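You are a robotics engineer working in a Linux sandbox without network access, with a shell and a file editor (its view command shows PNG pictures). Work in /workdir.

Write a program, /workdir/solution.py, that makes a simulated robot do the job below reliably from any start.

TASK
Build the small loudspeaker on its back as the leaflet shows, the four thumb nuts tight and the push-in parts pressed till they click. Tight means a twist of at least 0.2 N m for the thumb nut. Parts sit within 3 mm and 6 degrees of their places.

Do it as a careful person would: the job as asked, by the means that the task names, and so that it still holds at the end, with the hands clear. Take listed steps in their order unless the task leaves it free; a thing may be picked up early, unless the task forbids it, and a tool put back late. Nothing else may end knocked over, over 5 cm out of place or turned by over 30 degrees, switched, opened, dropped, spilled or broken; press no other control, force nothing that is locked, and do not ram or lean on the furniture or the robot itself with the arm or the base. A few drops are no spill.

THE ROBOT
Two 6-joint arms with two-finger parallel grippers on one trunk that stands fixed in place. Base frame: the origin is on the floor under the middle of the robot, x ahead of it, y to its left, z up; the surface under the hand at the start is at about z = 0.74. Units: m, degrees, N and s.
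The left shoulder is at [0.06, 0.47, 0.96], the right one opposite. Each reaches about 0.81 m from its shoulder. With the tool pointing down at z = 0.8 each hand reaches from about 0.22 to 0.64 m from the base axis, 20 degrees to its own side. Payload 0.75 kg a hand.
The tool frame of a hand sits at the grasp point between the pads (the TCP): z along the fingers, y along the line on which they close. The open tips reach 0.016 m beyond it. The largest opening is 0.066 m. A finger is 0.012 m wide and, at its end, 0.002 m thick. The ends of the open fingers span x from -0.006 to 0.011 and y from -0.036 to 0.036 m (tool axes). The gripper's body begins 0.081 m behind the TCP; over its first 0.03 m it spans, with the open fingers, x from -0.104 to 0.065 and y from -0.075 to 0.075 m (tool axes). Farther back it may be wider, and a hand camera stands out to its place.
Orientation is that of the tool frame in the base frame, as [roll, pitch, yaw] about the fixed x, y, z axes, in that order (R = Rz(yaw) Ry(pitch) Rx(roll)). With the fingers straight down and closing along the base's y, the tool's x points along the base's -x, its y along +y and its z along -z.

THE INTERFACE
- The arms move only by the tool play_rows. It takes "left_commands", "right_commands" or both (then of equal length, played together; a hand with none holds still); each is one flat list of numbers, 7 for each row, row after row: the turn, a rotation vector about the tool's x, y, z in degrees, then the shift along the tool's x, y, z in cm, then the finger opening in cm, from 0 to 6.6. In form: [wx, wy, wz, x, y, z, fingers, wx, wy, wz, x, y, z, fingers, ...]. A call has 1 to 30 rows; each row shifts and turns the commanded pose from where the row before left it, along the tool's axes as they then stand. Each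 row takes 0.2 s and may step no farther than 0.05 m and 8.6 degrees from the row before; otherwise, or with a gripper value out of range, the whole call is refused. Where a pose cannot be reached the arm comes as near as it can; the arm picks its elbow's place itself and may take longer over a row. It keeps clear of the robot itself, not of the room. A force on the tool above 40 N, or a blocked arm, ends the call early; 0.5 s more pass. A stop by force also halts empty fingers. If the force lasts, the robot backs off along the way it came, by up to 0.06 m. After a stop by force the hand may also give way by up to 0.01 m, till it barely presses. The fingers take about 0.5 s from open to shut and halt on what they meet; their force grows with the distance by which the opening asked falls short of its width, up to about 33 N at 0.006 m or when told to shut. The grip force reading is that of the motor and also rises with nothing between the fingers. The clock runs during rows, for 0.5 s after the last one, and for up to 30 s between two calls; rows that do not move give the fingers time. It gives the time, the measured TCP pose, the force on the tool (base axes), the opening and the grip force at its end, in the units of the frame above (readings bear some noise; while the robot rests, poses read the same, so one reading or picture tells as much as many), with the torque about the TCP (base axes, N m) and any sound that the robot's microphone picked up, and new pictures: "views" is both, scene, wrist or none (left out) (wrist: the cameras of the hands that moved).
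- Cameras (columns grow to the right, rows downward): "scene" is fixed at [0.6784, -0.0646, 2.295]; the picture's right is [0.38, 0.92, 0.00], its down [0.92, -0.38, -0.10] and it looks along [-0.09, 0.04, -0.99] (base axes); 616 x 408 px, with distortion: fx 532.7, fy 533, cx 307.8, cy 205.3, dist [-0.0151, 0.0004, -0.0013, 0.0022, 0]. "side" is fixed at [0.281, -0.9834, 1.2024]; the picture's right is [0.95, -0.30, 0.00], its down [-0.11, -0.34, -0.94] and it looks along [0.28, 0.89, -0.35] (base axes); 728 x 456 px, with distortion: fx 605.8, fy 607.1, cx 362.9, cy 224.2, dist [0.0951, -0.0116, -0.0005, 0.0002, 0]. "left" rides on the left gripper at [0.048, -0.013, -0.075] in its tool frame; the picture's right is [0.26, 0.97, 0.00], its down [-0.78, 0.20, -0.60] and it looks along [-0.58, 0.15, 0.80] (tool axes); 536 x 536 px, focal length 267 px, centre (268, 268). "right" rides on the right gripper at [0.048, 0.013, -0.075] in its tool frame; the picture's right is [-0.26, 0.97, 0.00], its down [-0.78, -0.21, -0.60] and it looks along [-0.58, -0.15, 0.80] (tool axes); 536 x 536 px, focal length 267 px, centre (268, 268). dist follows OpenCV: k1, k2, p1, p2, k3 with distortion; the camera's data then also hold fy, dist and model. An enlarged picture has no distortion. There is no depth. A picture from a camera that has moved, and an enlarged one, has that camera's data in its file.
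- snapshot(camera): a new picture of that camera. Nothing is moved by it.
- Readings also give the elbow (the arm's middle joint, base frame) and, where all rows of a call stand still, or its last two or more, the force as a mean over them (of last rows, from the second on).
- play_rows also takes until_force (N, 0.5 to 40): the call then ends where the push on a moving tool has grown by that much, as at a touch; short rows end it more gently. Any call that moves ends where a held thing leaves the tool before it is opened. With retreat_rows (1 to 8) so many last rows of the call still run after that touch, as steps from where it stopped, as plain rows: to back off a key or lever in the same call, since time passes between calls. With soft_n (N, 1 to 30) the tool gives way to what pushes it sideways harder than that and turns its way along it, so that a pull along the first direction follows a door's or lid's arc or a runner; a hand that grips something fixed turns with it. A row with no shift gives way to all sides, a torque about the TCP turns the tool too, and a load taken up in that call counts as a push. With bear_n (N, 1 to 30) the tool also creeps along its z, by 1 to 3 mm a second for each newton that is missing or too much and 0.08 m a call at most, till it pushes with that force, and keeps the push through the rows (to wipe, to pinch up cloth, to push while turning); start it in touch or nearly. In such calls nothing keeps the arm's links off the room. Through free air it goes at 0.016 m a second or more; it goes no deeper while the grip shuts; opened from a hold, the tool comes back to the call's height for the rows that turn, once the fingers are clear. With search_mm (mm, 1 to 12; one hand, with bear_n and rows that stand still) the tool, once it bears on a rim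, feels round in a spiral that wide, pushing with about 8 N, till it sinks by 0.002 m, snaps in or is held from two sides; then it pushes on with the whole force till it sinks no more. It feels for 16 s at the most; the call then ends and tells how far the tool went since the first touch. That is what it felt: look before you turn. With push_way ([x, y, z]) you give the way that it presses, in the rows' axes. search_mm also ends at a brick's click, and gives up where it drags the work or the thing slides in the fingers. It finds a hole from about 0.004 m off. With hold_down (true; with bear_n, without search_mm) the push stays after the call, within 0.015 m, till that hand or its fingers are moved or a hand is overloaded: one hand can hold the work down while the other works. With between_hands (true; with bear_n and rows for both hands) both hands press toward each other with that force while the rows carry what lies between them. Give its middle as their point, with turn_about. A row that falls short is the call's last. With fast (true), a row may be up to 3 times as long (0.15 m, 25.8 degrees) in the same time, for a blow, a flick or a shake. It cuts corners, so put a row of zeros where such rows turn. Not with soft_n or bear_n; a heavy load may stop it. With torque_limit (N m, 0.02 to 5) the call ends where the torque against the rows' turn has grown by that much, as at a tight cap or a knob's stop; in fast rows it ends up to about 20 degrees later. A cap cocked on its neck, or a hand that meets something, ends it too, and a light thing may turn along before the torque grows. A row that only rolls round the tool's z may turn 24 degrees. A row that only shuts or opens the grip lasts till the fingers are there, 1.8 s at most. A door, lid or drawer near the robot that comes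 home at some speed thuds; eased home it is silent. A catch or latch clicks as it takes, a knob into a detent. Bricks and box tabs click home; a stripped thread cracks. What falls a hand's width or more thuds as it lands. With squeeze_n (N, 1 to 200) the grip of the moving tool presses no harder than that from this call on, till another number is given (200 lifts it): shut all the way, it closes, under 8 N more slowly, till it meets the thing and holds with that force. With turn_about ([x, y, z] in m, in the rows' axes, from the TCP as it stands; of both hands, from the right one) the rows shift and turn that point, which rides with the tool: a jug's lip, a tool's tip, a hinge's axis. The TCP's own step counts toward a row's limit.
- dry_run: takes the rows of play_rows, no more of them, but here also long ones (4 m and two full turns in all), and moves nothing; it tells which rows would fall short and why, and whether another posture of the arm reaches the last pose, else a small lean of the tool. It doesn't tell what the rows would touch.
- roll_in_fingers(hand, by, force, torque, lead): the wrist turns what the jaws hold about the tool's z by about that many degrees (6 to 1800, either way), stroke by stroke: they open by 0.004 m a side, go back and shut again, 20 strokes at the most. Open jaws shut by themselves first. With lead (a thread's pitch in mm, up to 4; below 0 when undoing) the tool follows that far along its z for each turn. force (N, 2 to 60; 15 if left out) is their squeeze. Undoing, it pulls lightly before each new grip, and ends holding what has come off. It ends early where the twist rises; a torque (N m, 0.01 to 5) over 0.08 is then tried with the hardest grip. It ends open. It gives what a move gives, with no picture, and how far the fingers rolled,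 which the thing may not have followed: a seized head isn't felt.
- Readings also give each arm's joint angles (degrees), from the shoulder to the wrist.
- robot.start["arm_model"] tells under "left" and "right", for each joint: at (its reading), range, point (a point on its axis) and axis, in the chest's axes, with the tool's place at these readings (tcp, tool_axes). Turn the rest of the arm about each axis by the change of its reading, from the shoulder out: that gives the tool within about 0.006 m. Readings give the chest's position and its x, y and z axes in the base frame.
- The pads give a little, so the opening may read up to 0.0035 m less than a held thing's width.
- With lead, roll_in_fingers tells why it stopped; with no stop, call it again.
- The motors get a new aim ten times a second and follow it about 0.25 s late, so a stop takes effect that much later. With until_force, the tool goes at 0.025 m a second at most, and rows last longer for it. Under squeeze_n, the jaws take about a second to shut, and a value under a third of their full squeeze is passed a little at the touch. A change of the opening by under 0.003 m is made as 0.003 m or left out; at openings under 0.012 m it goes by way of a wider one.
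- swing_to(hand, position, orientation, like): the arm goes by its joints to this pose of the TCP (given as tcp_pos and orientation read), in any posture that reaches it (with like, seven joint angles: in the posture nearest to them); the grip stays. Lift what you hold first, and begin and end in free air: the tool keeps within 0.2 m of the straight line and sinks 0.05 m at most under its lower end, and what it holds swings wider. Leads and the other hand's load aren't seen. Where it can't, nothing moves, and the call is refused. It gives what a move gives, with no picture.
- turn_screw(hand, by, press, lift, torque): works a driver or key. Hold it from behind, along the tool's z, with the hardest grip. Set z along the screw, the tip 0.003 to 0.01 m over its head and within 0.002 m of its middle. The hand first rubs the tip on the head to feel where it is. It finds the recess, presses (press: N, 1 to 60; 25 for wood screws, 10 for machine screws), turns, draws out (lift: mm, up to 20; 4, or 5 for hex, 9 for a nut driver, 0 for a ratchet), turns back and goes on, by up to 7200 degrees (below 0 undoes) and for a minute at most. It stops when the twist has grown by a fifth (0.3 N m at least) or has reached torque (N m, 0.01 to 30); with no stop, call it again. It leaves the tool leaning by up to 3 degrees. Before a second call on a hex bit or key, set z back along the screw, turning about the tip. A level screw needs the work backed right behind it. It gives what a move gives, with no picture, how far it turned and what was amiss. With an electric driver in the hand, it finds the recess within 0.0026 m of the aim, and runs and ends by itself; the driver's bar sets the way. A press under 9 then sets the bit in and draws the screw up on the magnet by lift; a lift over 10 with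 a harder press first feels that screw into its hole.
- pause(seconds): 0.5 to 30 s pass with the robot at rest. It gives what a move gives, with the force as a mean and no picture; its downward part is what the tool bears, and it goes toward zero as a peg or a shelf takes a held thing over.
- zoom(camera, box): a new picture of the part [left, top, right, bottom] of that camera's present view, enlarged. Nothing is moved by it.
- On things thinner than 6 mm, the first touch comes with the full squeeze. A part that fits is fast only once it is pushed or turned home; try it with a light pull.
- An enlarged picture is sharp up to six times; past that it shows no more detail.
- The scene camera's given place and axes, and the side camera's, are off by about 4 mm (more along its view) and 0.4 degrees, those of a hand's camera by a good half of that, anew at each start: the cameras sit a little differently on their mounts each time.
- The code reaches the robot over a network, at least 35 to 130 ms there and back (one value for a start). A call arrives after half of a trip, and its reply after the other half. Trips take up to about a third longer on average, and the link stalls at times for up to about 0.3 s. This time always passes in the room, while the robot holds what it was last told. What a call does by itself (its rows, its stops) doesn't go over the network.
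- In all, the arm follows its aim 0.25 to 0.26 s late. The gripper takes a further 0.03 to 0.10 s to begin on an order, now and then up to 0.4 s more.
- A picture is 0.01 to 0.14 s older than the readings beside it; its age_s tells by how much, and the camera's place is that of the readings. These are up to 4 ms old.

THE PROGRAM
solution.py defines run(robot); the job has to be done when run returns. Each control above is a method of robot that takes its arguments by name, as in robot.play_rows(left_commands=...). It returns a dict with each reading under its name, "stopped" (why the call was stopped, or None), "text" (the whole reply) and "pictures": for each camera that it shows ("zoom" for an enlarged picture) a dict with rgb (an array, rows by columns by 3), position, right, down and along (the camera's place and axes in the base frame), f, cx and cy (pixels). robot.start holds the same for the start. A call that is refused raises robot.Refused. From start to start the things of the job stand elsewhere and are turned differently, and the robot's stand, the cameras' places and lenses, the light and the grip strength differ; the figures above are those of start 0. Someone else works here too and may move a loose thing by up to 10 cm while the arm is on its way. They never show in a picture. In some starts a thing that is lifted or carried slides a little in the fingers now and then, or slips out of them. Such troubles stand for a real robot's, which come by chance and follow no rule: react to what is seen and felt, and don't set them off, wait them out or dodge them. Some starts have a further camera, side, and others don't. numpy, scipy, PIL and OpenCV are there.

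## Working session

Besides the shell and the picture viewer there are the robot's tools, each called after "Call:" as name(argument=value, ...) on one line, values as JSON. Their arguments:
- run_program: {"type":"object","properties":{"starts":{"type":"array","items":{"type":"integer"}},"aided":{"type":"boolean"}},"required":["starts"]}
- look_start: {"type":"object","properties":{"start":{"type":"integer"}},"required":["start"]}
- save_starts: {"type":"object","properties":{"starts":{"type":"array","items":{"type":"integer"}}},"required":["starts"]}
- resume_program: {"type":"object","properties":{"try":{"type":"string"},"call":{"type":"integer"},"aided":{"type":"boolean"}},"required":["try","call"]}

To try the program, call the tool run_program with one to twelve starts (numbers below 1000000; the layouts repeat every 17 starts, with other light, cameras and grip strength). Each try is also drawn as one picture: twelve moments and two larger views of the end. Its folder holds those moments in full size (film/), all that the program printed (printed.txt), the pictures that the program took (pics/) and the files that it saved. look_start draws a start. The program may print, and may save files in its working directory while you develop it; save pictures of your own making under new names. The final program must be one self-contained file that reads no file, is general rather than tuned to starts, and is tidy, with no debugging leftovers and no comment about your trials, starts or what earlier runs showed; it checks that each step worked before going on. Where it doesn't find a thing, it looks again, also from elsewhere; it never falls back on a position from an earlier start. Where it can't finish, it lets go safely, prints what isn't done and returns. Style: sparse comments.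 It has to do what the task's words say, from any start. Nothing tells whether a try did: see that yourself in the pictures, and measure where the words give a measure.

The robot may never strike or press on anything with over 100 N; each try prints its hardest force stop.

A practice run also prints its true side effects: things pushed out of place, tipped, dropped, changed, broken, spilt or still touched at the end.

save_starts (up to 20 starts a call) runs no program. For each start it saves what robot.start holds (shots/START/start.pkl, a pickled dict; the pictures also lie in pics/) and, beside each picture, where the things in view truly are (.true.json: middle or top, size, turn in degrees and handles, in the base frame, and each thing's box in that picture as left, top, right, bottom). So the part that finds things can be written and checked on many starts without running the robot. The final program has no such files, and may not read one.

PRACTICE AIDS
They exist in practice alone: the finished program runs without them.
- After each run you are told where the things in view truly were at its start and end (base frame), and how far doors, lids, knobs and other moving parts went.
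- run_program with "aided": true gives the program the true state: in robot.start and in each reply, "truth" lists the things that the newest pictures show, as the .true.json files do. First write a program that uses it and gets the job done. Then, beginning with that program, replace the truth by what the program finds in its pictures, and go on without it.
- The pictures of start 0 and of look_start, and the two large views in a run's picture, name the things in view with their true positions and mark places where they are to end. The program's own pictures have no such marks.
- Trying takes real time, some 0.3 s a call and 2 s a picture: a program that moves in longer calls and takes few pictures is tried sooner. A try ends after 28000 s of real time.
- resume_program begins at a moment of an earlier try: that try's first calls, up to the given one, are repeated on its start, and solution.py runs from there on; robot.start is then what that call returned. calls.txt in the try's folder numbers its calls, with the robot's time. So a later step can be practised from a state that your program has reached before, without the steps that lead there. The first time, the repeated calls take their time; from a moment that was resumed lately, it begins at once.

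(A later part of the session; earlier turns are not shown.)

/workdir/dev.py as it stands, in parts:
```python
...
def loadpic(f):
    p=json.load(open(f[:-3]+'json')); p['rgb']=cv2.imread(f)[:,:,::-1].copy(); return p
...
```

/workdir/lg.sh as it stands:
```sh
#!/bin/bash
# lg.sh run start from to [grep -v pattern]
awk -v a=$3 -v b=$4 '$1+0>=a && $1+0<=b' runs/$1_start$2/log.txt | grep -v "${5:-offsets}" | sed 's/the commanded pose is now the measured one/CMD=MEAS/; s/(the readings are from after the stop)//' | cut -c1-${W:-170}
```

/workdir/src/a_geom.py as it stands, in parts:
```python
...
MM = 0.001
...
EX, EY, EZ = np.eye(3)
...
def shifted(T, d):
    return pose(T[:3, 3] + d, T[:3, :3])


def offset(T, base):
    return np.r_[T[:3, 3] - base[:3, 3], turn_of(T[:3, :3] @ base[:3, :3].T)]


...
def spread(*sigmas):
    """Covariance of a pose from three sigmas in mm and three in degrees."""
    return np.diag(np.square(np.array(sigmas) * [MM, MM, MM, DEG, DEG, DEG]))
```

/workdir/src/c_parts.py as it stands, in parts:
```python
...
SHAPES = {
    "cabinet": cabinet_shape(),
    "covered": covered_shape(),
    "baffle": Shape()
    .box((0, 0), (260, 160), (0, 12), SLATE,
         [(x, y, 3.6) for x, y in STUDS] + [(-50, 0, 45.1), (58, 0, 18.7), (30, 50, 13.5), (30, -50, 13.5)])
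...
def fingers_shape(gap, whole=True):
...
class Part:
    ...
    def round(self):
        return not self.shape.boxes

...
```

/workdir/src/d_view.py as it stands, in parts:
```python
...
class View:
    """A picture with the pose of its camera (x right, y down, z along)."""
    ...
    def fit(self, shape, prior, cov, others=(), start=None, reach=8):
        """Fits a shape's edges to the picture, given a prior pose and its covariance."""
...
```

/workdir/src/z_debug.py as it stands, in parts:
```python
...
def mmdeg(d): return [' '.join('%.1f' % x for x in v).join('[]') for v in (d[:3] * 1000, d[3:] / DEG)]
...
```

```bash
cd /workdir && cat showfits.py dev.py src/z_debug.py; python3 showfits.py runs/046_start219 536 2 42 58
```

```text
"""showfits.py rundir size cols call|first-last ... : overlays of the fits made in those calls"""
exec(open('/workdir/dev.py').read())
d=sys.argv[1]; size=int(sys.argv[2]); cols=int(sys.argv[3]); F=pickle.load(open(d+'/fits.pkl','rb'))
J={f:json.load(open(f)) for f in glob.glob(d+'/pics/*.json') if 'true' not in f}
want=[]
for a in sys.argv[4:]:
    if a in SHAPES: want+=[f['call'] for f in F if f['kind']==a]; continue
    a=[int(x) for x in a.split('-')]; want+=[f['call'] for f in F if a[0]<=f['call']<=a[-1]]
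ims=[]
for c in dict.fromkeys(want):
    L=[f for f in F if f['call']==c]; k=L[0]['key']
    fn=[f for f,j in J.items() if np.allclose(j['position'],k[0]) and j['age_s']==k[1] and j['cx']==k[2]][-1][:-4]+'png'
    p=loadpic(fn); sc=size/p['rgb'].shape[1]; im=cv2.resize(p['rgb'][:,:,::-1],None,fx=sc,fy=sc,interpolation=cv2.INTER_CUBIC)
    for n,f in enumerate(L):
        v=View(p,f['camera'])
        if f['kind']=='fingers': shape=fingers_shape(f['gap'],False)
        else:
            shape=SHAPES[f['kind']]
            if f['gap'] is not None: v.fingers=[(fingers_shape(f['gap']),f['tool'])]
        P,nn,st=v.edges(shape,f['pose'],[(SHAPES[k],T) for k,T in f['others']])
        if len(P):
            uv=v.project(apply(f['pose'],P))[0]; pl,di=v.candidates(uv,nn,st,3,.7); ok=((np.abs(pl)<1.2)*di).max(1)>.2
            for u,o in zip((uv+.5)*sc-.5,ok): cv2.circle(im,tuple(int(x) for x in u*16),12,(0,255,0) if o else (255,0,255),-1,cv2.LINE_AA,4)
        cv2.putText(im,f"{c} {f['kind']} {f['quality']:.2f}",(3,im.shape[0]-6-16*n),0,.5,(0,255,255))
    ims.append(im)
sheet(ims,cols)
import pickle,json,glob,os,sys,time
for f in sorted(glob.glob('/workdir/src/[a-z]_*.py')): exec(open(f).read())
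np.set_printoptions(precision=2, suppress=True, linewidth=200)
KIND={'speaker cabinet':'cabinet','damping block':'block','speaker baffle':'baffle','crossover board':'board','thumb nut':'nut','woofer':'woofer','tweeter':'tweeter','bass vent':'vent','level knob':'knob'}
def loadpic(f):
    p=json.load(open(f[:-3]+'json')); p['rgb']=cv2.imread(f)[:,:,::-1].copy(); return p
def truepose(t):
    k=KIND[t['name']]; c=np.array(t['centre'])
    if k=='vent' and t['tilt']>45:
        R=turn(EZ*(t['yaw']+180)*DEG)@turn(EY*t['tilt']*DEG); return pose(c-R[:,2]*.0255,R)
    return flat_pose(c[0],c[1],c[2]-t['size'][2]/2 if k=='baffle' else t['foot_top_z'][0],t['yaw']*DEG)
def draw(v,items,scale=1,crop=None):
    im=cv2.resize(v.rgb.astype(np.uint8)[:,:,::-1],None,fx=scale,fy=scale,interpolation=cv2.INTER_CUBIC).copy()
    U=[]
    for shape,T,others in items:
        P,n,st=v.edges(shape,T,others)
        if len(P)==0: continue
        uv=v.project(apply(T,P))[0]; pl,di=v.candidates(uv,n,st,3,.7); ok=((np.abs(pl)<1.2)*di).max(1)>.2
        U.append((uv+.5)*scale)
        for u,o in zip((uv+.5)*scale-.5,ok): cv2.circle(im,tuple(int(x) for x in u*16),14,(0,255,0) if o else (255,0,255),-1,cv2.LINE_AA,4)
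    if crop and not U: return cv2.resize(im,(crop,crop))
    if crop and U:
        U=np.vstack(U); c=(U.min(0)+U.max(0))/2; w=np.ptp(U,axis=0).max()*.6+10
        s=crop/2/w; im=cv2.warpAffine(im,np.array([[s,0,crop/2-s*c[0]],[0,s,crop/2-s*c[1]]]),(crop,crop),flags=cv2.INTER_AREA)
    return im
def sheet(ims,cols,out='/tmp/m.png'):
    h=max(i.shape[0] for i in ims); w=max(i.shape[1] for i in ims)
    M=np.zeros(((len(ims)+cols-1)//cols*h,cols*w,3),np.uint8)
    for k,i in enumerate(ims): r,c=divmod(k,cols); M[r*h:r*h+i.shape[0],c*w:c*w+i.shape[1]]=i
    cv2.imwrite(out,M)
def tcp(r,h): return pose(r[h+'_tcp_pos'],Rotation.from_euler('xyz',r[h+'_orientation'],degrees=True).as_matrix())
def run_views(d):
    """yield (index, camera name, picture, last reading)"""
    L=pickle.load(open(d+'/log.pkl','rb')); fs=sorted(glob.glob(d+'/pics/*.png')); last=L[0][2]
    J={f:json.load(open(f[:-3]+'json')) for f in fs}
    for i,(n,kw,r) in enumerate(L):
        if 'left_tcp_pos' in r: last=r
        for c,p in r['pictures'].items():
            for f in fs:
                if f.endswith(c+'.png') and np.allclose(J[f]['position'],p['position']) and J[f]['cx']==p['cx'] and J[f]['age_s']==p['age_s']:
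                    yield i,kw.get('camera',c),f,last,L[0][2]; break
from scipy.spatial import cKDTree
def bundle(kind,views,poses,cov,iters=(5,5,4,3,2,2),fixed=(),priors=None):
    par=dict(PAR[kind]); keys=[k for k in par if k not in fixed]; par0=dict(par); priors=priors or list(poses)
    for reach in iters:
        s=make(kind,par); S=[make(kind,{**par,k:par[k]+1e-3}) for k in keys]
        Hs=np.eye(len(keys))*.05; gs=np.array([par0[k]-par[k] for k in keys])*.05; Q=[]
        for i,v in enumerate(views):
            F=v.fit(s,priors[i],cov,start=poses[i],reach=4); T=poses[i]=F.pose; Q.append(F.quality)
            P,n,st=v.edges(s,T)
            if len(P)<8: continue
            X=apply(T,P); pl,di=v.candidates(v.project(X)[0],n,st,int(reach*v.zoom+1),.7*v.zoom**.5)
            vote=di/(1+(pl/(reach*.5*v.zoom))**2)**2; k=vote.argmax(1); rows=np.arange(len(P)); miss=pl[rows,k]; w=vote[rows,k]
            J=v.jacobian(X,T[:3,3],n); eye=apply(inv(T),v.camera[:3,3]); pit=lambda p:4.0*norm(p-eye)/v.f
            idx=cKDTree(s.outline(eye,pit)[0]).query(P)[1]; N0=len(s.outline(eye,pit)[0])
            K=[]
            for s2 in S:
                O=s2.outline(eye,pit)[0]; dP=(O[idx] if len(O)==N0 else O[cKDTree(O).query(P)[1]])-P
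                dP[np.linalg.norm(dP,axis=1)>5e-6]=0
                K.append(((dP/1e-3)@T[:3,:3].T*J[:,:3]).sum(1))
            K=np.array(K).T; A=(J.T*w)@J+np.linalg.inv(cov); B=(J.T*w)@K; Ai=np.linalg.inv(A)
            Hs+=(K.T*w)@K-B.T@Ai@B; gs+=K.T@(w*miss)-B.T@Ai@(J.T@(w*miss))
        d=np.linalg.solve(Hs,gs)
        for k,x in zip(keys,d): par[k]+=np.clip(x,-2,2)
    print(kind,'q',round(np.mean(Q),2),', '.join(f'{k}={par[k]:.2f}' for k in par))
    return par
View.zoom=1
def rect(v,T,z,x0,x1,y0,y1,k=5,grid=10):
    X,Y=np.meshgrid(np.arange(x0,x1,1/k),np.arange(y1,y0,-1/k))
    uv=v.project(apply(T,np.stack([X,Y,0*X+z],-1)*MM))[0].astype(np.float32)
    im=cv2.remap(v.rgb.astype(np.uint8)[:,:,::-1],uv,None,cv2.INTER_CUBIC)
    return im
def gridon(im,x0,x1,y0,y1,k,grid=10):
    for x in range(int(np.ceil(x0/grid))*grid,int(x1),grid):
        for y in range(int(np.ceil(y0/grid))*grid,int(y1),grid): cv2.circle(im,(int((x-x0)*k),int((y1-y)*k)),1,(255,255,0),-1)
        cv2.putText(im,str(x),(int((x-x0)*k)-10,10),0,.35,(255,255,255))
    for y in range(int(np.ceil(y0/grid))*grid,int(y1),grid): cv2.putText(im,str(y),(0,int((y1-y)*k)+4),0,.35,(255,255,255))
    return im
def scene_view(p):
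    if 'dist' in p:
        K=np.array([[p['f'],0,p['cx']-.5],[0,p['fy'],p['cy']-.5],[0,0,1]]); K2=K.copy(); K2[1,1]=p['f']
        p=dict(p,rgb=cv2.undistort(p['rgb'],K,np.array(p['dist'],float),None,K2))
    return View(p)

class FakeRobot:
    def __init__(s,n): s.start=pickle.load(open(f'/workdir/shots/{n}/start.pkl','rb'))
def true_parts(n):
    th={}
    for f in glob.glob(f'/workdir/shots/{n}/pics/*.true.json'):
        for t in json.load(open(f))['things']: th[(t['name'],tuple(t['centre']))]=t
    return [Part(KIND[t['name']],truepose(t)) for t in th.values() if t['name'] in KIND]
COL={'cabinet':(0,60,130),'baffle':(60,60,60),'block':(150,150,150),'board':(0,150,0),'nut':(0,190,230),'woofer':(0,0,0),'tweeter':(200,0,0),'vent':(0,0,255),'knob':(255,0,255)}
def plan_picture(parts,lines=(),k=400,label=''):
    im=np.full((int(.75*k),int(1.3*k),3),255,np.uint8); P=lambda p:(int((.65-p[1])*k),int((.9-p[0])*k))
    for h in HANDS: cv2.circle(im,P(SHOULDER[h]),int(.57*k),(0,200,0),1)
    for p in parts:
        cv2.polylines(im,[np.array([P(x) for x in outline_of(apply(p.pose,p.cloud))])],True,COL[p.kind],2)
        if p.kind in('cabinet','baffle'): cv2.circle(im,P(apply(p.pose,[-.05,0,0])),int(.045*k),COL[p.kind],1)
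    for pts,c in lines: cv2.polylines(im,[np.array([P(x) for x in pts])],len(pts)>2,c,1)
    cv2.putText(im,label,(5,20),0,.6,(0,0,0),2); return im
def survey_view(d,c):
    F=[f for f in pickle.load(open(d+'/fits.pkl','rb')) if f['call']==c and f['gap'] is None][0]; eye=F['camera'][:3,3]; centre=(AREA[1]-eye[:2])[::-1]/MM
    return View(dict(rgb=cv2.imread(f'{d}/survey_{c}.png')[:,:,::-1],f=(eye[2]-TABLE)/MM,cx=centre[0],cy=centre[1]),F['camera']),F


import pickle, time, base64, traceback
np.set_printoptions(precision=3, suppress=True, linewidth=200)
FITS, CALLS, CAP = [], [0], [1700]
LOG = []
def log(*a):
    LOG.append(' '.join(str(np.round(x, 3) if isinstance(x, (float, np.ndarray)) else x) for x in (CALLS[0], *a)))
def flush():
    open('log.txt', 'w').write('\n'.join(LOG) + '\n'); pickle.dump(FITS, open('fits.pkl', 'wb'))
def register():
    import sys, types
    m = sys.modules['sol'] = types.ModuleType('sol')
    for k, v in list(globals().items()):
        if isinstance(v, type) and v.__module__ == __name__: v.__module__ = 'sol'; setattr(m, k, v)
def resume(robot):
    register()
    if not RESUME: return None
    job = pickle.loads(base64.b64decode(RESUME[1])); CALLS[0] = RESUME[0]; attach(job, robot); return job
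def log_fit(view, shape, prior, fit, others):
    name = lambda s: ([k for k, v in SHAPES.items() if v is s] + ['fingers'])[0]
    d = offset(fit.pose, prior)
    log('fit', len(FITS), name(shape), 'q', round(fit.quality, 2), 'n', fit.count, *mmdeg(d))
    FITS.append(dict(call=CALLS[0], key=view.key, camera=view.camera, kind=name(shape), prior=prior, pose=fit.pose, quality=fit.quality,
                     gap=view.arm.gap if view.arm else None, tool=view.arm.pose if view.arm else None, others=[(name(s), T) for s, T in others]))
KIND = {'speaker cabinet': 'cabinet', 'damping block': 'block', 'speaker baffle': 'baffle', 'crossover board': 'board', 'thumb nut': 'nut', 'woofer': 'woofer', 'tweeter': 'tweeter', 'bass vent': 'vent', 'level knob': 'knob'}
def truepose(t):
    k = KIND[t['name']]; c = np.array(t['centre'])
    if t['tilt'] > 45:
        R = turn(EZ * (t['yaw'] + 180) * DEG) @ turn(EY * t['tilt'] * DEG); return pose(c - R[:, 2] * t['size'][2] / 2, R)
    return flat_pose(c[0], c[1], c[2] - t['size'][2] / 2 if k == 'baffle' else t['foot_top_z'][0], t['yaw'] * DEG)
class Counted:
    def __init__(s, robot): s.robot, s.start, s.Refused, s.truth = robot, robot.start, robot.Refused, robot.start.get('truth')
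    def __getattr__(s, n):
        def f(**kw):
            CALLS[0] += 1
            r = getattr(s.robot, n)(**kw)
            if r.get('truth'): s.truth = r['truth']
            if r.get('time_s', 0) > CAP[0]: raise TimeoutError('overtime')
            return r
        return f
def checkpoint(job, tag):
    robot = job.robot
    for o in (job, *job.arms): o.robot = None
    for p in job.bench.parts + [a.lost for a in job.arms if a.lost]: p.shape = None
    pickle.dump(job, open(f'ck_{CALLS[0]}.pkl', 'wb'))
    attach(job, robot)
    log('CHECKPOINT', tag); flush()
def attach(job, robot):
    for o in (job, *job.arms): o.robot = robot
    for p in job.bench.parts + [a.lost for a in job.arms if a.lost]: p.shape = SHAPES[p.kind]
    if job.anchor is not job.cabinet: job.cabinet.shape = SHAPES['covered']
def truth_of(job, kind, near=None):
    L = [t for t in job.robot.truth or [] if KIND.get(t['name']) == kind]
    if near is not None: L = sorted(L, key=lambda t: norm(t['centre'] - near))[:1]
    for t in L: log('TRUTH', kind, t['centre'], t['yaw'], t['tilt'], t['foot_top_z'])
def mmdeg(d): return [' '.join('%.1f' % x for x in v).join('[]') for v in (d[:3] * 1000, d[3:] / DEG)]
def log_call(arm, r):
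    extra = [l for l in r['text'].splitlines() if not l.startswith(('left_', 'right_', 'chest', 'time_s')) or len(l) > 90]
    extra = [l for l in extra if 'joints allow' not in l and l.strip()]
    log('call', arm.side[0], r['time_s'], (arm.reading[:3, 3] * 1000).round(1), round(arm.gap * 1000, 1), r[arm.side + '_ft_force'], r[arm.side + '_ft_torque'][2], r[arm.side + '_joint angles'][-1], *extra)

def run(robot):
    robot = Counted(robot); t0 = time.process_time()
    job = resume(robot) or Job(robot)
    try:
        try:
            if job.cabinet is None: job.prepare()
            elif job.done == 0: job.persist(job.move_cabinet)
            job.assemble()
        except Trouble as trouble: print(f"Not done ({trouble}): " + ", ".join(kind for kind, _ in SEATS[job.done:]))
        checkpoint(job, 'end')
        job.leave()
    except Exception: log(traceback.format_exc()); print(traceback.format_exc()[-300:])
    print('troubles', sum('TROUBLE' in l for l in LOG), 'cpu', round(time.process_time() - t0))
    flush()
```

View /tmp/m.png

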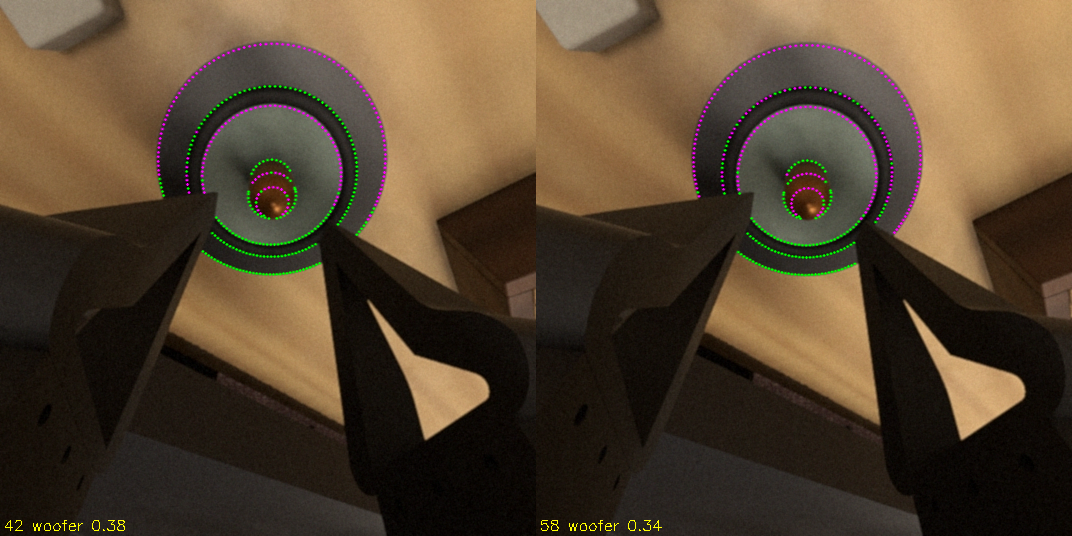

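```bash
cd /workdir && grep -n "fit .* woofer q" runs/04[0-6]_*/log.txt | awk '{print $1, $6,$8}' | sed 's/runs.//; s/.log.txt:[0-9]*//' | awk '$2<0.62' | head -60; W=150 ./lg.sh 046 219 30 62 "offsets\|rise\| call " | head -70
```

```text
041_start185:42 0.32 462
042_start188:42 0.04 396
042_start202:40 0.04 403
043_start204:492 0.1 416
046_start219:42 0.38 409
046_start219:58 0.34 406
38 fit 11 cabinet q 0.92 n 739 [-0.0 0.0 0.2] [-0.2 -0.1 0.1]
38 cand baffle [ 0.756 -0.41 ] [np.float64(1.37), np.float64(1.02)]
38 cand baffle [ 0.746 -0.397] [np.float64(0.84), np.float64(0.69)]
38 cand baffle [ 0.762 -0.435] [np.float64(0.84), np.float64(0.65)]
38 cand baffle [ 0.712 -0.384] [np.float64(0.76), np.float64(0.59)]
38 found baffle [ 0.756 -0.41   0.749] [0.019 0.047 0.999] 1.37
38 cand woofer [0.353 0.122] [np.float64(1.37)]
38 cand woofer [ 0.244 -0.693] [np.float64(0.64)]
38 cand woofer [ 0.893 -0.689] [np.float64(0.59)]
38 cand woofer [0.242 0.643] [np.float64(0.38)]
38 found woofer [0.353 0.122 0.74 ] [ 0.001 -0.001  1.   ] 1.37
38 cand board [0.482 0.33 ] [np.float64(1.41), np.float64(1.21)]
38 cand board [0.474 0.361] [np.float64(0.51), np.float64(0.5)]
38 found board [0.482 0.33  0.74 ] [ 0. -0.  1.] 1.41
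38 cand vent [0.721 0.459] [np.float64(1.35), np.float64(1.07)]
38 cand vent [0.597 0.434] [np.float64(1.39), np.float64(1.1)]
38 cand vent [0.587 0.501] [np.float64(0.76), np.float64(0.68)]
38 cand vent [0.62  0.421] [np.float64(0.61), np.float64(0.51)]
38 cand vent [0.688 0.446] [np.float64(0.68), np.float64(0.65)]
38 cand vent [0.736 0.381] [np.float64(0.7), np.float64(0.6)]
38 cand vent [0.729 0.42 ] [np.float64(0.93)]
38 cand vent [0.613 0.454] [np.float64(0.82)]
38 cand vent [0.606 0.431] [np.float64(0.73)]
38 cand vent [0.732 0.401] [np.float64(0.85)]
38 cand vent [0.726 0.444] [np.float64(0.64)]
38 cand vent [0.616 0.476] [np.float64(0.59)]
38 found vent [0.597 0.434 0.753] [0.406 0.91  0.087] 1.39
38 found vent [0.721 0.459 0.753] [ 0.271 -0.958  0.087] 1.35
38 cand tweeter [0.54  0.073] [np.float64(1.22)]
38 cand tweeter [0.346 0.245] [np.float64(0.83)]
38 cand tweeter [0.645 0.221] [np.float64(0.77)]
38 cand tweeter [ 0.745 -0.075] [np.float64(0.77)]
38 found tweeter [0.54  0.073 0.74 ] [-0.  0.  1.] 1.22
38 cand block [0.344 0.248] [np.float64(1.37)]
38 cand block [0.645 0.223] [np.float64(1.24)]
38 cand block [ 0.746 -0.076] [np.float64(1.05)]
38 found block [0.344 0.248 0.74 ] [-0.  0.  1.] 1.37
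38 found block [0.645 0.223 0.74 ] [-0.  0.  1.] 1.24
38 cand nut [ 0.394 -0.279] [np.float64(1.27)]
38 cand nut [ 0.482 -0.422] [np.float64(1.23)]
38 cand nut [ 0.443 -0.354] [np.float64(1.23)]
38 cand nut [ 0.507 -0.372] [np.float64(1.13)]
38 cand nut [ 0.733 -0.084] [np.float64(0.7)]
38 cand nut [ 0.552 -0.371] [np.float64(0.43)]
38 found nut [ 0.394 -0.279  0.74 ] [-0. -0.  1.] 1.27
38 found nut [ 0.482 -0.422  0.74 ] [-0. -0.  1.] 1.23
38 found nut [ 0.443 -0.354  0.74 ] [-0. -0.  1.] 1.23
38 found nut [ 0.507 -0.372  0.74 ] [-0. -0.  1.] 1.13
38 cand knob [ 0.557 -0.367] [np.float64(1.2)]
38 cand knob [ 0.727 -0.088] [np.float64(0.83)]
38 found knob [ 0.557 -0.367  0.74 ] [0. 0. 1.] 1.2
38 CHECKPOINT surveyed
38 CABINET miss [-225.348  145.544   -0.007] -78.702
38 RELAY woofer left tilt 0.0 pen 0.0 [0.353 0.122 0.74 ] [ 0.001 -0.001  1.   ] [0.395 0.445 0.74 ] [-0.  0.  1.]
40 swing [-4.9 4.1 -5.7] [1.1 1.0 0.0] lead -0.0 r 0.454
41 descend miss [0.4 -0.1 0.4] [-0.0 -0.1 0.2] lead [-0.1 -0.3  0.1 -0.2 -0.3 -0. ]
42 fit 12 woofer q 0.38 n 409 [0.9 -0.7 2.4] [-0.1 0.1 -2.4]
42 TRUTH woofer [0.357, 0.125, 0.775] -174.0 0 [0.74, 0.811]
42 TROUBLE the woofer is not where it was ['  File "solution.py", line 1757, in set_aside', '    self.relay(part, site, {arm for seat in seats for arm
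45 swing [0.5 -4.5 4.8] [-0.7 -0.0 -0.1] lead -5.6 r 0.29
54 fit 13 cabinet q 0.92 n 739 [-0.0 0.0 0.1] [-0.2 -0.1 0.1]
54 cand baffle [ 0.756 -0.41 ] [np.float64(1.36), np.float64(1.02)]
54 cand baffle [ 0.746 -0.397] [np.float64(0.84), np.float64(0.69)]
54 cand baffle [ 0.762 -0.433] [np.float64(0.84), np.float64(0.66)]
54 cand baffle [ 0.712 -0.384] [np.float64(0.76), np.float64(0.59)]
54 found baffle [ 0.756 -0.41   0.749] [0.018 0.047 0.999] 1.36
54 cand woofer [0.353 0.123] [np.float64(1.37)]
54 cand woofer [ 0.244 -0.695] [np.float64(0.64)]
54 cand woofer [ 0.894 -0.688] [np.float64(0.59)]
54 cand woofer [0.242 0.641] [np.float64(0.37)]
```

```bash
cd /workdir && cat > t_fit.py <<'E'
exec(open('/workdir/dev.py').read())
def load(d,c,kind=None):
    F=pickle.load(open(d+'/fits.pkl','rb'))
    J={f:json.load(open(f)) for f in glob.glob(d+'/pics/*.json') if 'true' not in f}
    f=[f for f in F if f['call']==c and (kind is None or f['kind']==kind)][0]; k=f['key']
    fn=[g for g,j in J.items() if np.allclose(j['position'],k[0]) and j['age_s']==k[1] and j['cx']==k[2]][-1][:-4]+'png'
    v=View(loadpic(fn),f['camera']); v.fingers=[(fingers_shape(f['gap']),f['tool'])] if f['gap'] is not None else []
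    return v,f,[(SHAPES[k],T) for k,T in f['others']]
if __name__=='__main__':
  for d,c in (('runs/046_start219',42),('runs/046_start219',58),('runs/041_start185',42)):
    v,f,o=load(d,c,'woofer')
    print(d,c,f['quality'])
    for cov in (spread(6,6,2.5,1,1,5),spread(6,6,6,2,2,5)):
      for dz in (0,-3,-6,3,6):
        for reach in (8,16):
            t=time.time(); r=v.fit(SHAPES['woofer'],f['prior'],cov,o,shifted(f['pose'],EZ*dz*MM),reach)
            print(dz,reach,round(r.quality,2),*mmdeg(offset(r.pose,f['prior'])),round(time.time()-t,2))
E
python3 t_fit.py; sed -n 1,330p src/f_arm.py | grep -n "def doubt" ; grep -n "def doubt" -A12 src/*.py
```

```text
runs/046_start219 42 0.38472721877246013
0 8 0.93 [1.6 -0.1 4.1] [0.1 -0.3 -0.0] 0.05
0 16 0.94 [1.6 -0.1 4.1] [0.1 -0.3 -0.0] 0.06
-3 8 0.93 [1.6 -0.1 4.1] [0.1 -0.3 -0.0] 0.04
-3 16 0.94 [1.6 -0.1 4.1] [0.1 -0.3 -0.0] 0.05
-6 8 0.94 [1.6 -0.1 4.1] [0.1 -0.3 -0.0] 0.04
-6 16 0.94 [1.6 -0.1 4.1] [0.1 -0.3 -0.0] 0.06
3 8 0.93 [1.6 -0.1 4.1] [0.1 -0.3 -0.0] 0.04
3 16 0.94 [1.6 -0.1 4.1] [0.1 -0.3 -0.0] 0.06
6 8 0.93 [1.6 -0.1 4.1] [0.1 -0.3 -0.0] 0.04
6 16 0.94 [1.6 -0.1 4.1] [0.1 -0.3 -0.0] 0.06
0 8 0.94 [1.7 -0.0 4.2] [0.2 -0.4 -0.0] 0.04
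0 16 0.94 [1.7 -0.0 4.2] [0.2 -0.4 -0.0] 0.06
-3 8 0.94 [1.7 -0.0 4.2] [0.2 -0.4 -0.0] 0.04
-3 16 0.94 [1.7 -0.0 4.2] [0.2 -0.4 -0.0] 0.06
-6 8 0.94 [1.7 -0.0 4.2] [0.2 -0.4 -0.0] 0.04
-6 16 0.94 [1.7 -0.0 4.2] [0.2 -0.4 -0.0] 0.06
3 8 0.94 [1.7 -0.0 4.2] [0.2 -0.4 -0.0] 0.04
3 16 0.94 [1.7 -0.0 4.2] [0.2 -0.4 -0.0] 0.06
6 8 0.94 [1.7 -0.0 4.2] [0.2 -0.4 -0.0] 0.05
6 16 0.94 [1.7 -0.0 4.2] [0.2 -0.4 -0.0] 0.06
runs/046_start219 58 0.3382566330213462
0 8 0.94 [1.6 -0.1 4.3] [0.0 -0.3 -0.0] 0.04
0 16 0.94 [1.6 -0.1 4.3] [0.0 -0.3 -0.0] 0.06
-3 8 0.94 [1.6 -0.1 4.3] [0.0 -0.3 -0.0] 0.05
-3 16 0.94 [1.6 -0.1 4.3] [0.0 -0.3 -0.0] 0.06
-6 8 0.94 [1.6 -0.1 4.3] [0.0 -0.3 -0.0] 0.04
-6 16 0.94 [1.6 -0.1 4.3] [0.0 -0.3 -0.0] 0.05
3 8 0.94 [1.6 -0.1 4.3] [0.0 -0.3 -0.0] 0.04
3 16 0.94 [1.6 -0.1 4.3] [0.0 -0.3 -0.0] 0.06
6 8 0.94 [1.6 -0.1 4.3] [0.0 -0.3 -0.0] 0.04
6 16 0.94 [1.6 -0.1 4.3] [0.0 -0.3 -0.0] 0.05
0 8 0.94 [1.7 -0.0 4.3] [0.1 -0.5 -0.0] 0.04
0 16 0.94 [1.7 -0.0 4.4] [0.1 -0.5 -0.0] 0.06
-3 8 0.94 [1.7 -0.0 4.3] [0.1 -0.5 -0.0] 0.04
-3 16 0.94 [1.7 0.0 4.4] [0.2 -0.5 -0.0] 0.06
-6 8 0.94 [1.7 -0.0 4.3] [0.1 -0.5 -0.0] 0.04
-6 16 0.94 [1.7 0.0 4.4] [0.2 -0.5 -0.0] 0.06
3 8 0.94 [1.7 -0.0 4.3] [0.1 -0.5 -0.0] 0.05
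3 16 0.94 [1.7 0.0 4.4] [0.2 -0.5 -0.0] 0.06
6 8 0.94 [1.7 -0.0 4.3] [0.1 -0.5 -0.0] 0.05
6 16 0.94 [1.7 0.0 4.4] [0.2 -0.5 -0.0] 0.06
runs/041_start185 42 0.32347011755390814
0 8 0.89 [0.8 0.5 -6.1] [0.1 -0.5 4.8] 0.07
0 16 0.89 [0.9 0.5 -5.9] [0.4 -0.5 -4.8] 0.09
-3 8 0.89 [0.7 0.4 -6.3] [0.4 -0.5 -4.3] 0.07
-3 16 0.89 [0.7 0.3 -6.5] [0.4 -0.5 -3.9] 0.08
-6 8 0.89 [0.8 0.5 -6.0] [0.4 -0.5 -4.7] 0.07
-6 16 0.89 [0.6 0.2 -6.7] [0.4 -0.5 -3.1] 0.09
3 8 0.9 [0.5 0.2 -6.9] [0.3 -0.5 -2.0] 0.07
3 16 0.77 [0.9 0.6 -5.7] [0.3 -0.4 -5.1] 0.08
6 8 0.17 [-1.3 -1.1 3.2] [-0.3 0.7 -0.2] 0.06
6 16 0.89 [0.6 0.3 -6.7] [0.2 -0.5 3.5] 0.08
0 8 0.9 [0.5 0.1 -7.1] [0.3 -0.6 0.1] 0.07
0 16 0.89 [0.5 0.1 -7.1] [0.3 -0.6 0.0] 0.09
-3 8 0.89 [0.5 0.1 -7.1] [0.3 -0.6 0.0] 0.07
-3 16 0.89 [0.5 0.1 -7.1] [0.3 -0.6 0.0] 0.09
-6 8 0.89 [0.5 0.1 -7.1] [0.3 -0.6 0.0] 0.07
-6 16 0.89 [0.5 0.1 -7.1] [0.3 -0.6 0.0] 0.09
3 8 0.9 [0.5 0.2 -7.1] [0.3 -0.5 0.0] 0.07
3 16 0.9 [0.5 0.1 -7.1] [0.3 -0.6 0.0] 0.09
6 8 0.24 [-3.0 -2.7 1.6] [-2.5 3.3 -0.3] 0.07
6 16 0.89 [0.5 0.1 -7.1] [0.3 -0.6 0.0] 0.09
248:    def doubt(self, view, point):
src/f_arm.py:248:    def doubt(self, view, point):
src/f_arm.py-249-        H = self.sensitivity(view, point)
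src/f_arm.py-250-        return H @ self.cov @ H.T
src/f_arm.py-251-
src/f_arm.py-252-    def learn(self, view, fit, T, H, S):
src/f_arm.py-253-        """Corrects the errors by the fit of a thing that was expected at T; gives its pose in the corrected view."""
src/f_arm.py-254-        gain = self.cov @ H.T
src/f_arm.py-255-        change = gain @ np.linalg.solve(S, offset(fit.pose, T))
src/f_arm.py-256-        self.cov += np.diag((0.04 * change) ** 2) - gain @ np.linalg.solve(np.eye(6) + fit.info @ S, fit.info) @ gain.T
src/f_arm.py-257-        self.cov = (self.cov + self.cov.T) / 2
src/f_arm.py-258-        seen = inv(view.camera) @ fit.pose
src/f_arm.py-259-        for arm in self.arms:
src/f_arm.py-260-            joints, mount = self.SLOTS[arm.side]
```

```bash
cd /workdir && grep -B3 "TROUBLE the .* is not where" runs/04[0-6]_*/log.txt | grep " fit " | sed 's/runs.//; s/.log.txt//' | cut -c1-120; W=150 ./lg.sh 046 222 440 520 "offsets\|rise\| call \|cand [bvnkw]" | head -70
```

```text
040_start156-380 fit 140 tweeter q 0.08 n 199 [5.3 0.5 -0.0] [-0.0 0.0 0.0]
040_start164-275 fit 119 nut q 0.0 n 54 [-2.1 -0.0 -8.5] [17.6 7.3 -134.1]
040_start165-275 fit 124 nut q 0.07 n 73 [0.0 2.0 -0.0] [-0.0 -0.0 0.0]
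040_start166-66 fit 17 board q 0.25 n 276 [13.9 1.3 0.1] [-0.0 0.0 -5.2]
040_start166-468 fit 165 baffle q 0.0 n 0 [0.0 0.0 0.0] [0.0 0.0 0.0]
040_start166-468 fit 166 baffle q 0.0 n 0 [0.0 0.0 0.0] [0.0 0.0 0.0]
040_start166-468 fit 167 baffle q 0.21 n 27 [-1.9 -6.9 0.3] [-0.0 -0.0 -2.4]
040_start168-88 fit 20 board q 0.01 n 275 [2.8 0.9 0.0] [0.0 0.0 -1.1]
041_start177-599 fit 257 knob q 0.0 n 0 [0.0 0.0 0.0] [0.0 0.0 0.0]
041_start179-42 fit 12 block q 0.19 n 126 [11.2 4.6 0.2] [-0.0 0.0 2.0]
041_start181-220 fit 97 nut q 0.0 n 0 [0.0 0.0 0.0] [0.0 0.0 0.0]
041_start182-81 fit 24 block q 0.12 n 121 [4.9 -14.9 0.1] [0.0 0.0 -0.9]
041_start185-80 fit 21 board q 0.09 n 281 [-10.5 -8.3 -0.0] [0.1 -0.0 2.2]
042_start188-42 fit 12 woofer q 0.04 n 396 [4.4 3.3 0.4] [0.0 0.0 -0.0]
042_start188-578 fit 187 vent q 0.37 n 126 [-5.7 -7.8 0.5] [-0.1 -0.1 0.0]
042_start191-179 fit 54 block q 0.0 n 0 [0.0 0.0 0.0] [0.0 0.0 0.0]
042_start194-42 fit 12 vent q 0.22 n 125 [13.6 3.7 0.5] [0.0 -0.0 -1.0]
042_start202-40 fit 12 woofer q 0.04 n 403 [7.0 0.8 0.0] [-0.0 0.1 -0.0]
043_start204-492 fit 171 woofer q 0.1 n 416 [-4.6 -9.7 -0.5] [0.1 -0.0 0.0]
043_start206-169 fit 52 block q 0.23 n 120 [11.4 -15.7 0.5] [0.0 0.0 -0.2]
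043_start208-159 fit 41 block q 0.11 n 123 [-9.2 -2.7 -0.0] [0.0 -0.0 -1.1]
043_start209-53 fit 15 nut q 0.0 n 0 [0.0 0.0 0.0] [0.0 0.0 0.0]
043_start211-259 fit 113 nut q 0.0 n 0 [0.0 0.0 0.0] [0.0 0.0 0.0]
043_start213-282 fit 108 nut q 0.0 n 0 [0.0 0.0 0.0] [0.0 0.0 0.0]
045_start212-59 fit 19 nut q 0.01 n 72 [1.5 -0.1 0.0] [-0.0 0.0 0.0]
045_start213-93 fit 31 block q 0.0 n 0 [0.0 0.0 0.0] [0.0 0.0 0.0]
046_start215-50 fit 14 board q 0.0 n 0 [0.0 0.0 0.0] [0.0 0.0 0.0]
046_start217-152 fit 67 block q 0.47 n 127 [-0.0 1.6 -1.1] [-0.0 0.1 0.7]
046_start217-168 fit 69 block q 0.38 n 133 [-1.4 1.9 -0.5] [-0.0 0.0 0.0]
046_start217-184 fit 71 block q 0.35 n 132 [-0.3 2.0 0.2] [-0.1 -0.0 -0.1]
046_start219-42 fit 12 woofer q 0.38 n 409 [0.9 -0.7 2.4] [-0.1 0.1 -2.4]
046_start219-58 fit 14 woofer q 0.34 n 406 [0.8 -0.7 2.3] [-0.1 0.1 -2.8]
046_start219-130 fit 35 block q 0.32 n 128 [4.7 6.6 0.4] [0.0 0.0 -6.3]
046_start219-149 fit 40 block q 0.44 n 141 [6.7 -3.6 -7.0] [4.1 -2.7 2.1]
046_start219-168 fit 45 block q 0.39 n 125 [3.0 -4.1 -10.0] [5.5 3.2 -0.2]
046_start220-121 fit 30 board q 0.04 n 377 [-3.7 -13.1 0.2] [-0.0 0.0 1.5]
046_start224-110 fit 32 block q 0.0 n 0 [0.0 0.0 0.0] [0.0 0.0 0.0]
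046_start225-36 fit 12 board q 0.0 n 292 [0.3 0.2 0.0] [-0.0 -0.0 0.0]
440 STROKE 1881.562 140.113 False -0.0 24.1
441 err [ 0.194 -0.125  0.233] bias [-1.553  1.222 -1.74 ]
442 STROKE 2021.676 139.548 False -0.13 24.1
443 err [-0.01  -0.333  0.031] bias [-1.456  1.159 -1.686]
444 STROKE 2161.224 21.542 True 0.24 24.1
446 NIP [0.36, 0.48] -40.6 0.0
449 fit 168 baffle q 0.84 n 185 [-1.1 0.7 0.2] [-0.0 0.1 0.0]
449 fit 169 nut q 0.76 n 67 [0.1 0.0 0.4] [0.3 -0.1 -0.0]
449 SEATED nut 0.761 [0.1 -0.0 0.4] [0.3 -0.1 -0.0] []
449 TRUTH nut [0.357, 0.136, 0.831] -74.0 0 [0.824, 0.838]
449 TRUTH cabinet [0.296, 0.02, 0.785] 92.0 0 [0.74, 0.831]
449 CHECKPOINT tweeter
449 INSTALL tweeter left [0.526 0.151 0.74 ]
451 swing [-3.5 0.8 -7.6] [0.5 0.8 -0.6] lead -0.0 r 0.563
452 descend miss [-0.8 0.2 -2.2] [-0.0 0.2 -0.1] lead [-0.1 -0.1 -0.2 -0.2 -0.1 -0. ]
453 fit 170 tweeter q 0.88 n 203 [-2.0 -0.8 2.0] [0.1 -0.1 0.0]
453 TRUTH tweeter [0.526, 0.151, 0.756] -110.0 0 [0.74, 0.772]
454 descend miss [-0.2 0.9 -1.3] [0.0 0.2 -0.0] lead [-0.2 -0.2 -0.2 -0.1 -0.1 -0.2]
455 GRIP tweeter gap 48.7 width 50.0
457 fit 171 tweeter q 0.92 n 276 [-0.1 -0.1 -0.6] [0.3 -0.1 -0.0]
457 hold tweeter [ 3.9 -0.1 37.1] [ 0.005  0.004 -1.   ]
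458 TROUBLE the tweeter slipped out of the fingers ['  File "solution.py", line 728, in play', '    if self.send(rows[first:first + 30]):', '       ~~
461 swing [0.6 -2.8 4.4] [-0.4 -0.1 0.5] lead -5.6 r 0.29
469 fit 172 baffle q 0.91 n 440 [-0.1 0.8 1.9] [-0.1 0.0 0.1]
469 found woofer [0.372 0.275 0.74 ] [-0. -0.  1.] 1.33
469 found vent [0.52  0.253 0.753] [-0.824 -0.561  0.087] 1.42
469 found vent [0.483 0.472 0.753] [0.719 0.69  0.087] 1.37
469 cand tweeter [0.748 0.172] [np.float64(0.68)]
469 found knob [0.457 0.173 0.74 ] [-0.  0.  1.] 1.21
469 cand tweeter [0.493 0.179] [np.float64(0.55), np.float64(0.44)]
469 cand tweeter [0.761 0.213] [np.float64(0.58), np.float64(0.52)]
469 cand tweeter [0.716 0.16 ] [np.float64(0.44), np.float64(0.39)]
469 cand tweeter [ 0.715 -0.224] [np.float64(0.5), np.float64(0.45)]
471 swing [-4.3 4.2 -4.7] [1.0 0.6 -0.3] lead -0.0 r 0.427
472 fit 173 baffle q 0.95 n 355 [-0.9 -0.0 0.2] [0.0 -0.0 0.1]
472 fit 174 tweeter q 0.26 n 157 [-3.2 -3.7 0.9] [1.1 -2.5 0.0]
472 fit 175 tweeter q 0.27 n 163 [-3.4 -1.5 -0.4] [1.5 -3.7 -0.0]
472 fit 176 tweeter q 0.22 n 168 [-2.1 1.9 -1.6] [1.8 1.2 0.0]
472 fit 177 tweeter q 0.25 n 173 [-4.8 3.8 -3.6] [5.0 -3.2 -0.1]
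472 tumbled tweeter 0.31/6/167 0.26/17/169 0.26/14/175 0.26/14/169 0.29/33/184 0.26/31/197 0.24/34/200 0.16/76/100 0.16/72/93 0.20/75/90 0.26/169/170
472 fit 178 tweeter q 0.2 n 90 [-25.2 1.7 -6.6] [-1.9 75.1 1.4]
472 AT SEAT tweeter 0.269 [-3.4 -1.5 6.6] [1.5 -3.7 -0.0]
473 swing [0.5 -1.6 5.8] [-0.1 -0.2 -0.3] lead -5.6 r 0.48
474 cand tweeter [0.547 0.626] [np.float64(0.65)]
474 cand tweeter [0.803 0.629] [np.float64(0.57)]
474 cand tweeter [0.609 0.625] [np.float64(0.6)]
474 cand tweeter [0.653 0.628] [np.float64(0.61)]
475 swing [0.2 2.9 -1.1] [0.1 0.3 0.2] lead -0.0 r 0.48
476 cand tweeter [0.732 0.183] [np.float64(0.69)]
476 cand tweeter [0.752 0.185] [np.float64(0.55)]
476 cand tweeter [0.717 0.089] [np.float64(0.45)]
477 swing [1.6 1.4 4.1] [-0.3 -0.1 0.2] lead -5.6 r 0.48
478 cand tweeter [0.487 0.163] [np.float64(0.64)]
479 swing [2.0 1.1 -1.0] [0.2 0.1 0.3] lead -0.0 r 0.48
480 cand tweeter [ 0.146 -0.212] [np.float64(0.58)]
480 cand tweeter [ 0.149 -0.177] [np.float64(0.56)]
480 cand tweeter [ 0.147 -0.129] [np.float64(0.52)]
481 swing [1.0 -4.6 4.2] [-1.0 0.0 0.3] lead -5.6 r 0.29
482 swing [-4.3 1.8 -7.1] [0.1 1.3 0.3] lead -0.0 r 0.48
484 swing [-0.4 -2.2 3.9] [0.2 -0.2 -0.3] lead -5.6 r 0.48
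485 cand tweeter [ 0.721 -0.209] [np.float64(0.71)]
485 cand tweeter [ 0.711 -0.198] [np.float64(0.55)]
486 swing [0.2 -3.0 -3.8] [-0.5 0.4 -0.3] lead -0.0 r 0.48
488 swing [1.3 -2.1 3.2] [0.1 -0.1 -0.2] lead -5.6 r 0.48
489 cand tweeter [0.15  0.119] [np.float64(0.54)]
489 cand tweeter [0.15  0.134] [np.float64(0.54)]
489 cand tweeter [0.151 0.22 ] [np.float64(0.62)]
489 cand tweeter [0.152 0.088] [np.float64(0.47)]
490 swing [1.6 4.5 5.1] [1.3 -0.1 -0.5] lead -5.6 r 0.29
491 swing [-3.9 -1.9 -4.2] [0.1 0.8 -0.3] lead -0.0 r 0.35
```

```bash
cd /workdir && cat > t_fit2.py <<'E'
import sys
src=open('/workdir/t_fit.py').read().split("if __name__")[0]; exec(src)
for d,c,k in (('runs/046_start219',42,'woofer'),('runs/041_start185',42,'woofer'),('runs/046_start217',152,'block'),('runs/046_start217',168,'block'),('runs/046_start217',184,'block'),('runs/042_start188',578,'vent'),('runs/040_start166',66,'board'),('runs/046_start219',130,'block'),('runs/043_start206',169,'block'),('runs/042_start194',42,'vent')):
    v,f,o=load(d,c,k)
    print(d,c,round(f['quality'],2))
    for cov in (spread(6,6,1.5,.7,.7,5),spread(6,6,4,1.5,1.5,5)):
        T=f['pose']; out=[]
        for i in range(3):
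            r=v.fit(SHAPES[k],f['prior'],cov,o,T); T=r.pose; out.append(round(r.quality,2))
        print('  ',out,*mmdeg(offset(r.pose,f['prior'])))
E
python3 t_fit2.py; python3 showfits.py runs/046_start217 536 3 152 168 184; W=150 ./lg.sh 046 217 140 215 "offsets\|rise\| call \|cand \|found [vnkwt]\|swing\|descend" | head -70
```

```text
runs/046_start219 42 0.38
   [0.4, 0.4, 0.4] [0.9 -0.8 2.2] [-0.2 0.0 -3.0]
   [0.94, 0.94, 0.94] [1.6 -0.0 4.2] [0.2 -0.4 -0.0]
runs/041_start185 42 0.32
   [0.06, 0.09, 0.26] [2.9 5.1 -1.8] [0.3 -0.2 -0.6]
   [0.9, 0.9, 0.9] [0.5 0.1 -7.1] [0.3 -0.6 0.1]
runs/046_start217 152 0.47
   [0.47, 0.47, 0.47] [0.2 1.5 -1.6] [-0.0 0.1 0.6]
   [0.56, 0.56, 0.56] [0.6 1.3 -3.1] [-0.0 0.1 -0.1]
runs/046_start217 168 0.38
   [0.47, 0.47, 0.47] [-0.8 1.6 -2.3] [-0.0 0.1 0.0]
   [0.5, 0.49, 0.5] [-0.6 1.5 -3.2] [0.1 0.1 -0.2]
runs/046_start217 184 0.35
   [0.45, 0.43, 0.44] [-0.9 1.7 -2.1] [-0.0 0.1 0.4]
   [0.47, 0.46, 0.47] [-0.7 1.4 -3.2] [-0.2 0.2 0.1]
runs/042_start188 578 0.37
   [0.38, 0.39, 0.37] [-5.8 -7.8 0.6] [-0.1 -0.1 0.0]
   [0.37, 0.37, 0.38] [-5.5 -7.4 2.2] [-0.5 -0.2 -0.0]
runs/040_start166 66 0.25
   [0.25, 0.25, 0.25] [13.9 1.3 0.1] [-0.0 -0.0 -5.2]
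   [0.22, 0.26, 0.29] [13.0 4.0 2.8] [-0.1 -0.2 1.5]
runs/046_start219 130 0.32
   [0.29, 0.3, 0.28] [4.2 8.1 0.3] [0.0 0.0 -3.1]
   [0.28, 0.27, 0.27] [4.0 7.9 1.9] [0.2 0.0 -3.1]
runs/043_start206 169 0.23
   [0.23, 0.23, 0.22] [11.3 -15.6 0.7] [0.0 0.0 -0.2]
   [0.2, 0.22, 0.22] [11.0 -9.5 3.6] [0.2 0.2 -0.2]
runs/042_start194 42 0.22
   [0.2, 0.21, 0.22] [13.6 3.6 0.7] [0.0 -0.1 -0.9]
   [0.19, 0.16, 0.24] [11.1 5.6 4.0] [0.0 -0.4 -0.8]
141 fit 61 block q 0.76 n 177 [0.0 -0.1 -0.7] [-0.1 -0.2 0.2]
141 hold block [ 3.  -0.  27.8] [ 0.001 -0.001 -1.   ]
141 fit 62 cabinet q 0.86 n 545 [0.4 0.2 0.2] [0.0 0.2 0.1]
141 MISS block [-0.2 -0.1 -1.6] [0.2 -0.3 0.2]
141 TRUTH block [0.263, 0.109, 0.772] 90.0 0 [0.76, 0.784]
142 FED block -0.004 limit 2.0
143 FED block -1.513 limit 2.0
144 fit 63 block q 0.81 n 144 [-0.1 -0.1 -0.6] [-0.1 -0.1 0.1]
144 hold block [ 3.1  0.  27.7] [ 0.001 -0.001 -1.   ]
144 fit 64 cabinet q 0.83 n 583 [0.5 0.3 -0.1] [0.0 0.2 0.1]
144 MISS block [-1.1 -0.2 -1.2] [-0.1 -0.3 0.2]
144 TRUTH block [0.262, 0.109, 0.762] 90.0 0 [0.75, 0.774]
147 fit 65 cabinet q 0.82 n 640 [0.2 -0.1 -0.2] [0.0 0.2 0.0]
147 FLAT 0.909
147 fit 66 block q 0.91 n 120 [-1.3 -0.3 -0.6] [-0.2 0.2 0.1]
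147 SEATED block 0.909 [-1.2 -0.2 -0.6] [-0.2 0.2 0.1] []
147 TRUTH block [0.262, 0.108, 0.762] 90.0 0 [0.75, 0.774]
147 TRUTH cabinet [0.286, 0.059, 0.785] -90.0 0 [0.74, 0.831]
147 CHECKPOINT block
147 INSTALL block left [0.613 0.477 0.74 ]
152 fit 67 block q 0.47 n 127 [-0.0 1.6 -1.1] [-0.0 0.1 0.7]
152 TRUTH block [0.606, 0.477, 0.752] -175.0 0 [0.74, 0.764]
152 TROUBLE the block is not where it was ['  File "solution.py", line 2079, in install', '    arm, S = self.fetch(kind, seat)', '             ~~~~~~~
164 fit 68 cabinet q 0.88 n 590 [-0.2 0.2 -0.2] [-0.0 0.2 0.2]
164 found baffle [ 0.679 -0.369  0.751] [-0.015 -0.084  0.996] 1.31
164 found block [0.614 0.477 0.74 ] [-0.  0.  1.] 1.34
164 INSTALL block left [0.614 0.477 0.74 ]
168 fit 69 block q 0.38 n 133 [-1.4 1.9 -0.5] [-0.0 0.0 0.0]
168 TRUTH block [0.606, 0.477, 0.752] -175.0 0 [0.74, 0.764]
168 TROUBLE the block is not where it was ['  File "solution.py", line 2079, in install', '    arm, S = self.fetch(kind, seat)', '             ~~~~~~~
180 fit 70 cabinet q 0.88 n 591 [-0.1 0.1 -0.2] [-0.0 0.1 0.1]
180 found baffle [ 0.679 -0.37   0.751] [-0.016 -0.084  0.996] 1.31
180 found block [0.615 0.477 0.74 ] [-0.  0.  1.] 1.33
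180 INSTALL block left [0.615 0.477 0.74 ]
184 fit 71 block q 0.35 n 132 [-0.3 2.0 0.2] [-0.1 -0.0 -0.1]
184 TRUTH block [0.606, 0.477, 0.752] -175.0 0 [0.74, 0.764]
184 TROUBLE the block is not where it was ['  File "solution.py", line 2079, in install', '    arm, S = self.fetch(kind, seat)', '             ~~~~~~~
196 fit 72 cabinet q 0.88 n 591 [-0.1 0.1 -0.2] [-0.0 0.1 0.1]
196 found baffle [ 0.679 -0.37   0.751] [-0.017 -0.084  0.996] 1.31
196 found block [0.615 0.477 0.74 ] [-0.  0.  1.] 1.33
196 INSTALL block left [0.615 0.477 0.74 ]
200 fit 73 block q 0.51 n 130 [-1.3 1.4 -1.8] [-0.0 0.1 -0.1]
200 TRUTH block [0.606, 0.477, 0.752] -175.0 0 [0.74, 0.764]
202 GRIP block gap 49.0 width 49.4
204 fit 74 block q 0.73 n 182 [0.1 -3.9 -1.7] [-0.0 0.5 -0.0]
204 fit 75 block q 0.75 n 182 [0.2 -4.0 -1.9] [-0.0 0.5 0.0]
204 fit 76 block q 0.74 n 182 [0.2 -4.0 3.1] [-0.0 0.5 0.0]
204 hold block [ 0.2 -0.2 27.3] [-0.002  0.01  -1.   ]
207 fit 77 block q 0.49 n 182 [1.4 0.0 -1.7] [0.1 0.4 -0.1]
207 fit 78 block q 0.45 n 165 [-14.3 0.5 2.2] [0.0 8.9 0.1]
207 fit 79 block q 0.72 n 179 [-4.0 0.2 3.4] [0.6 0.9 -0.2]
207 SLID [-4.0 0.2 -1.6] [0.6 0.9 -0.2]
207 hold block [ 0.1 -0.3 27.1] [ 0.014  0.012 -1.   ]
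207 fit 80 cabinet q 0.88 n 456 [0.7 0.3 -0.1] [-0.0 -0.0 -0.1]
207 MISS block [2.5 -2.7 97.9] [-0.3 0.5 0.5]
207 TRUTH block [0.312, 0.106, 0.871] 91.0 1 [0.858, 0.883]
209 fit 81 block q 0.75 n 150 [0.0 0.1 -0.2] [0.2 -0.4 0.0]
209 fit 82 block q 0.76 n 151 [0.0 0.2 -0.1] [0.7 -0.4 -0.1]
209 fit 83 block q 0.77 n 148 [-0.1 -0.1 4.6] [0.0 -0.4 0.0]
209 hold block [ 0.1 -0.3 27.2] [ 0.007  0.016 -1.   ]
209 fit 84 cabinet q 0.93 n 313 [0.7 -0.1 0.1] [0.0 -0.3 -0.1]
209 MISS block [0.1 0.3 1.8] [0.0 0.0 -0.1]
209 TRUTH block [0.309, 0.108, 0.775] 90.0 1 [0.763, 0.788]
210 FED block -0.87 limit 2.0
211 FED block -1.23 limit 2.0
212 fit 85 block q 0.73 n 180 [-0.3 0.1 0.1] [0.1 0.5 0.2]
212 fit 86 block q 0.66 n 187 [2.2 -0.4 2.7] [0.1 -2.6 0.1]
212 fit 87 block q 0.73 n 179 [-0.4 0.1 4.9] [0.4 0.6 0.0]
212 hold block [-0.2 -0.3 27. ] [ 0.022  0.015 -1.   ]
212 fit 88 cabinet q 0.91 n 310 [0.5 0.0 -0.1] [0.0 -0.2 -0.1]
```

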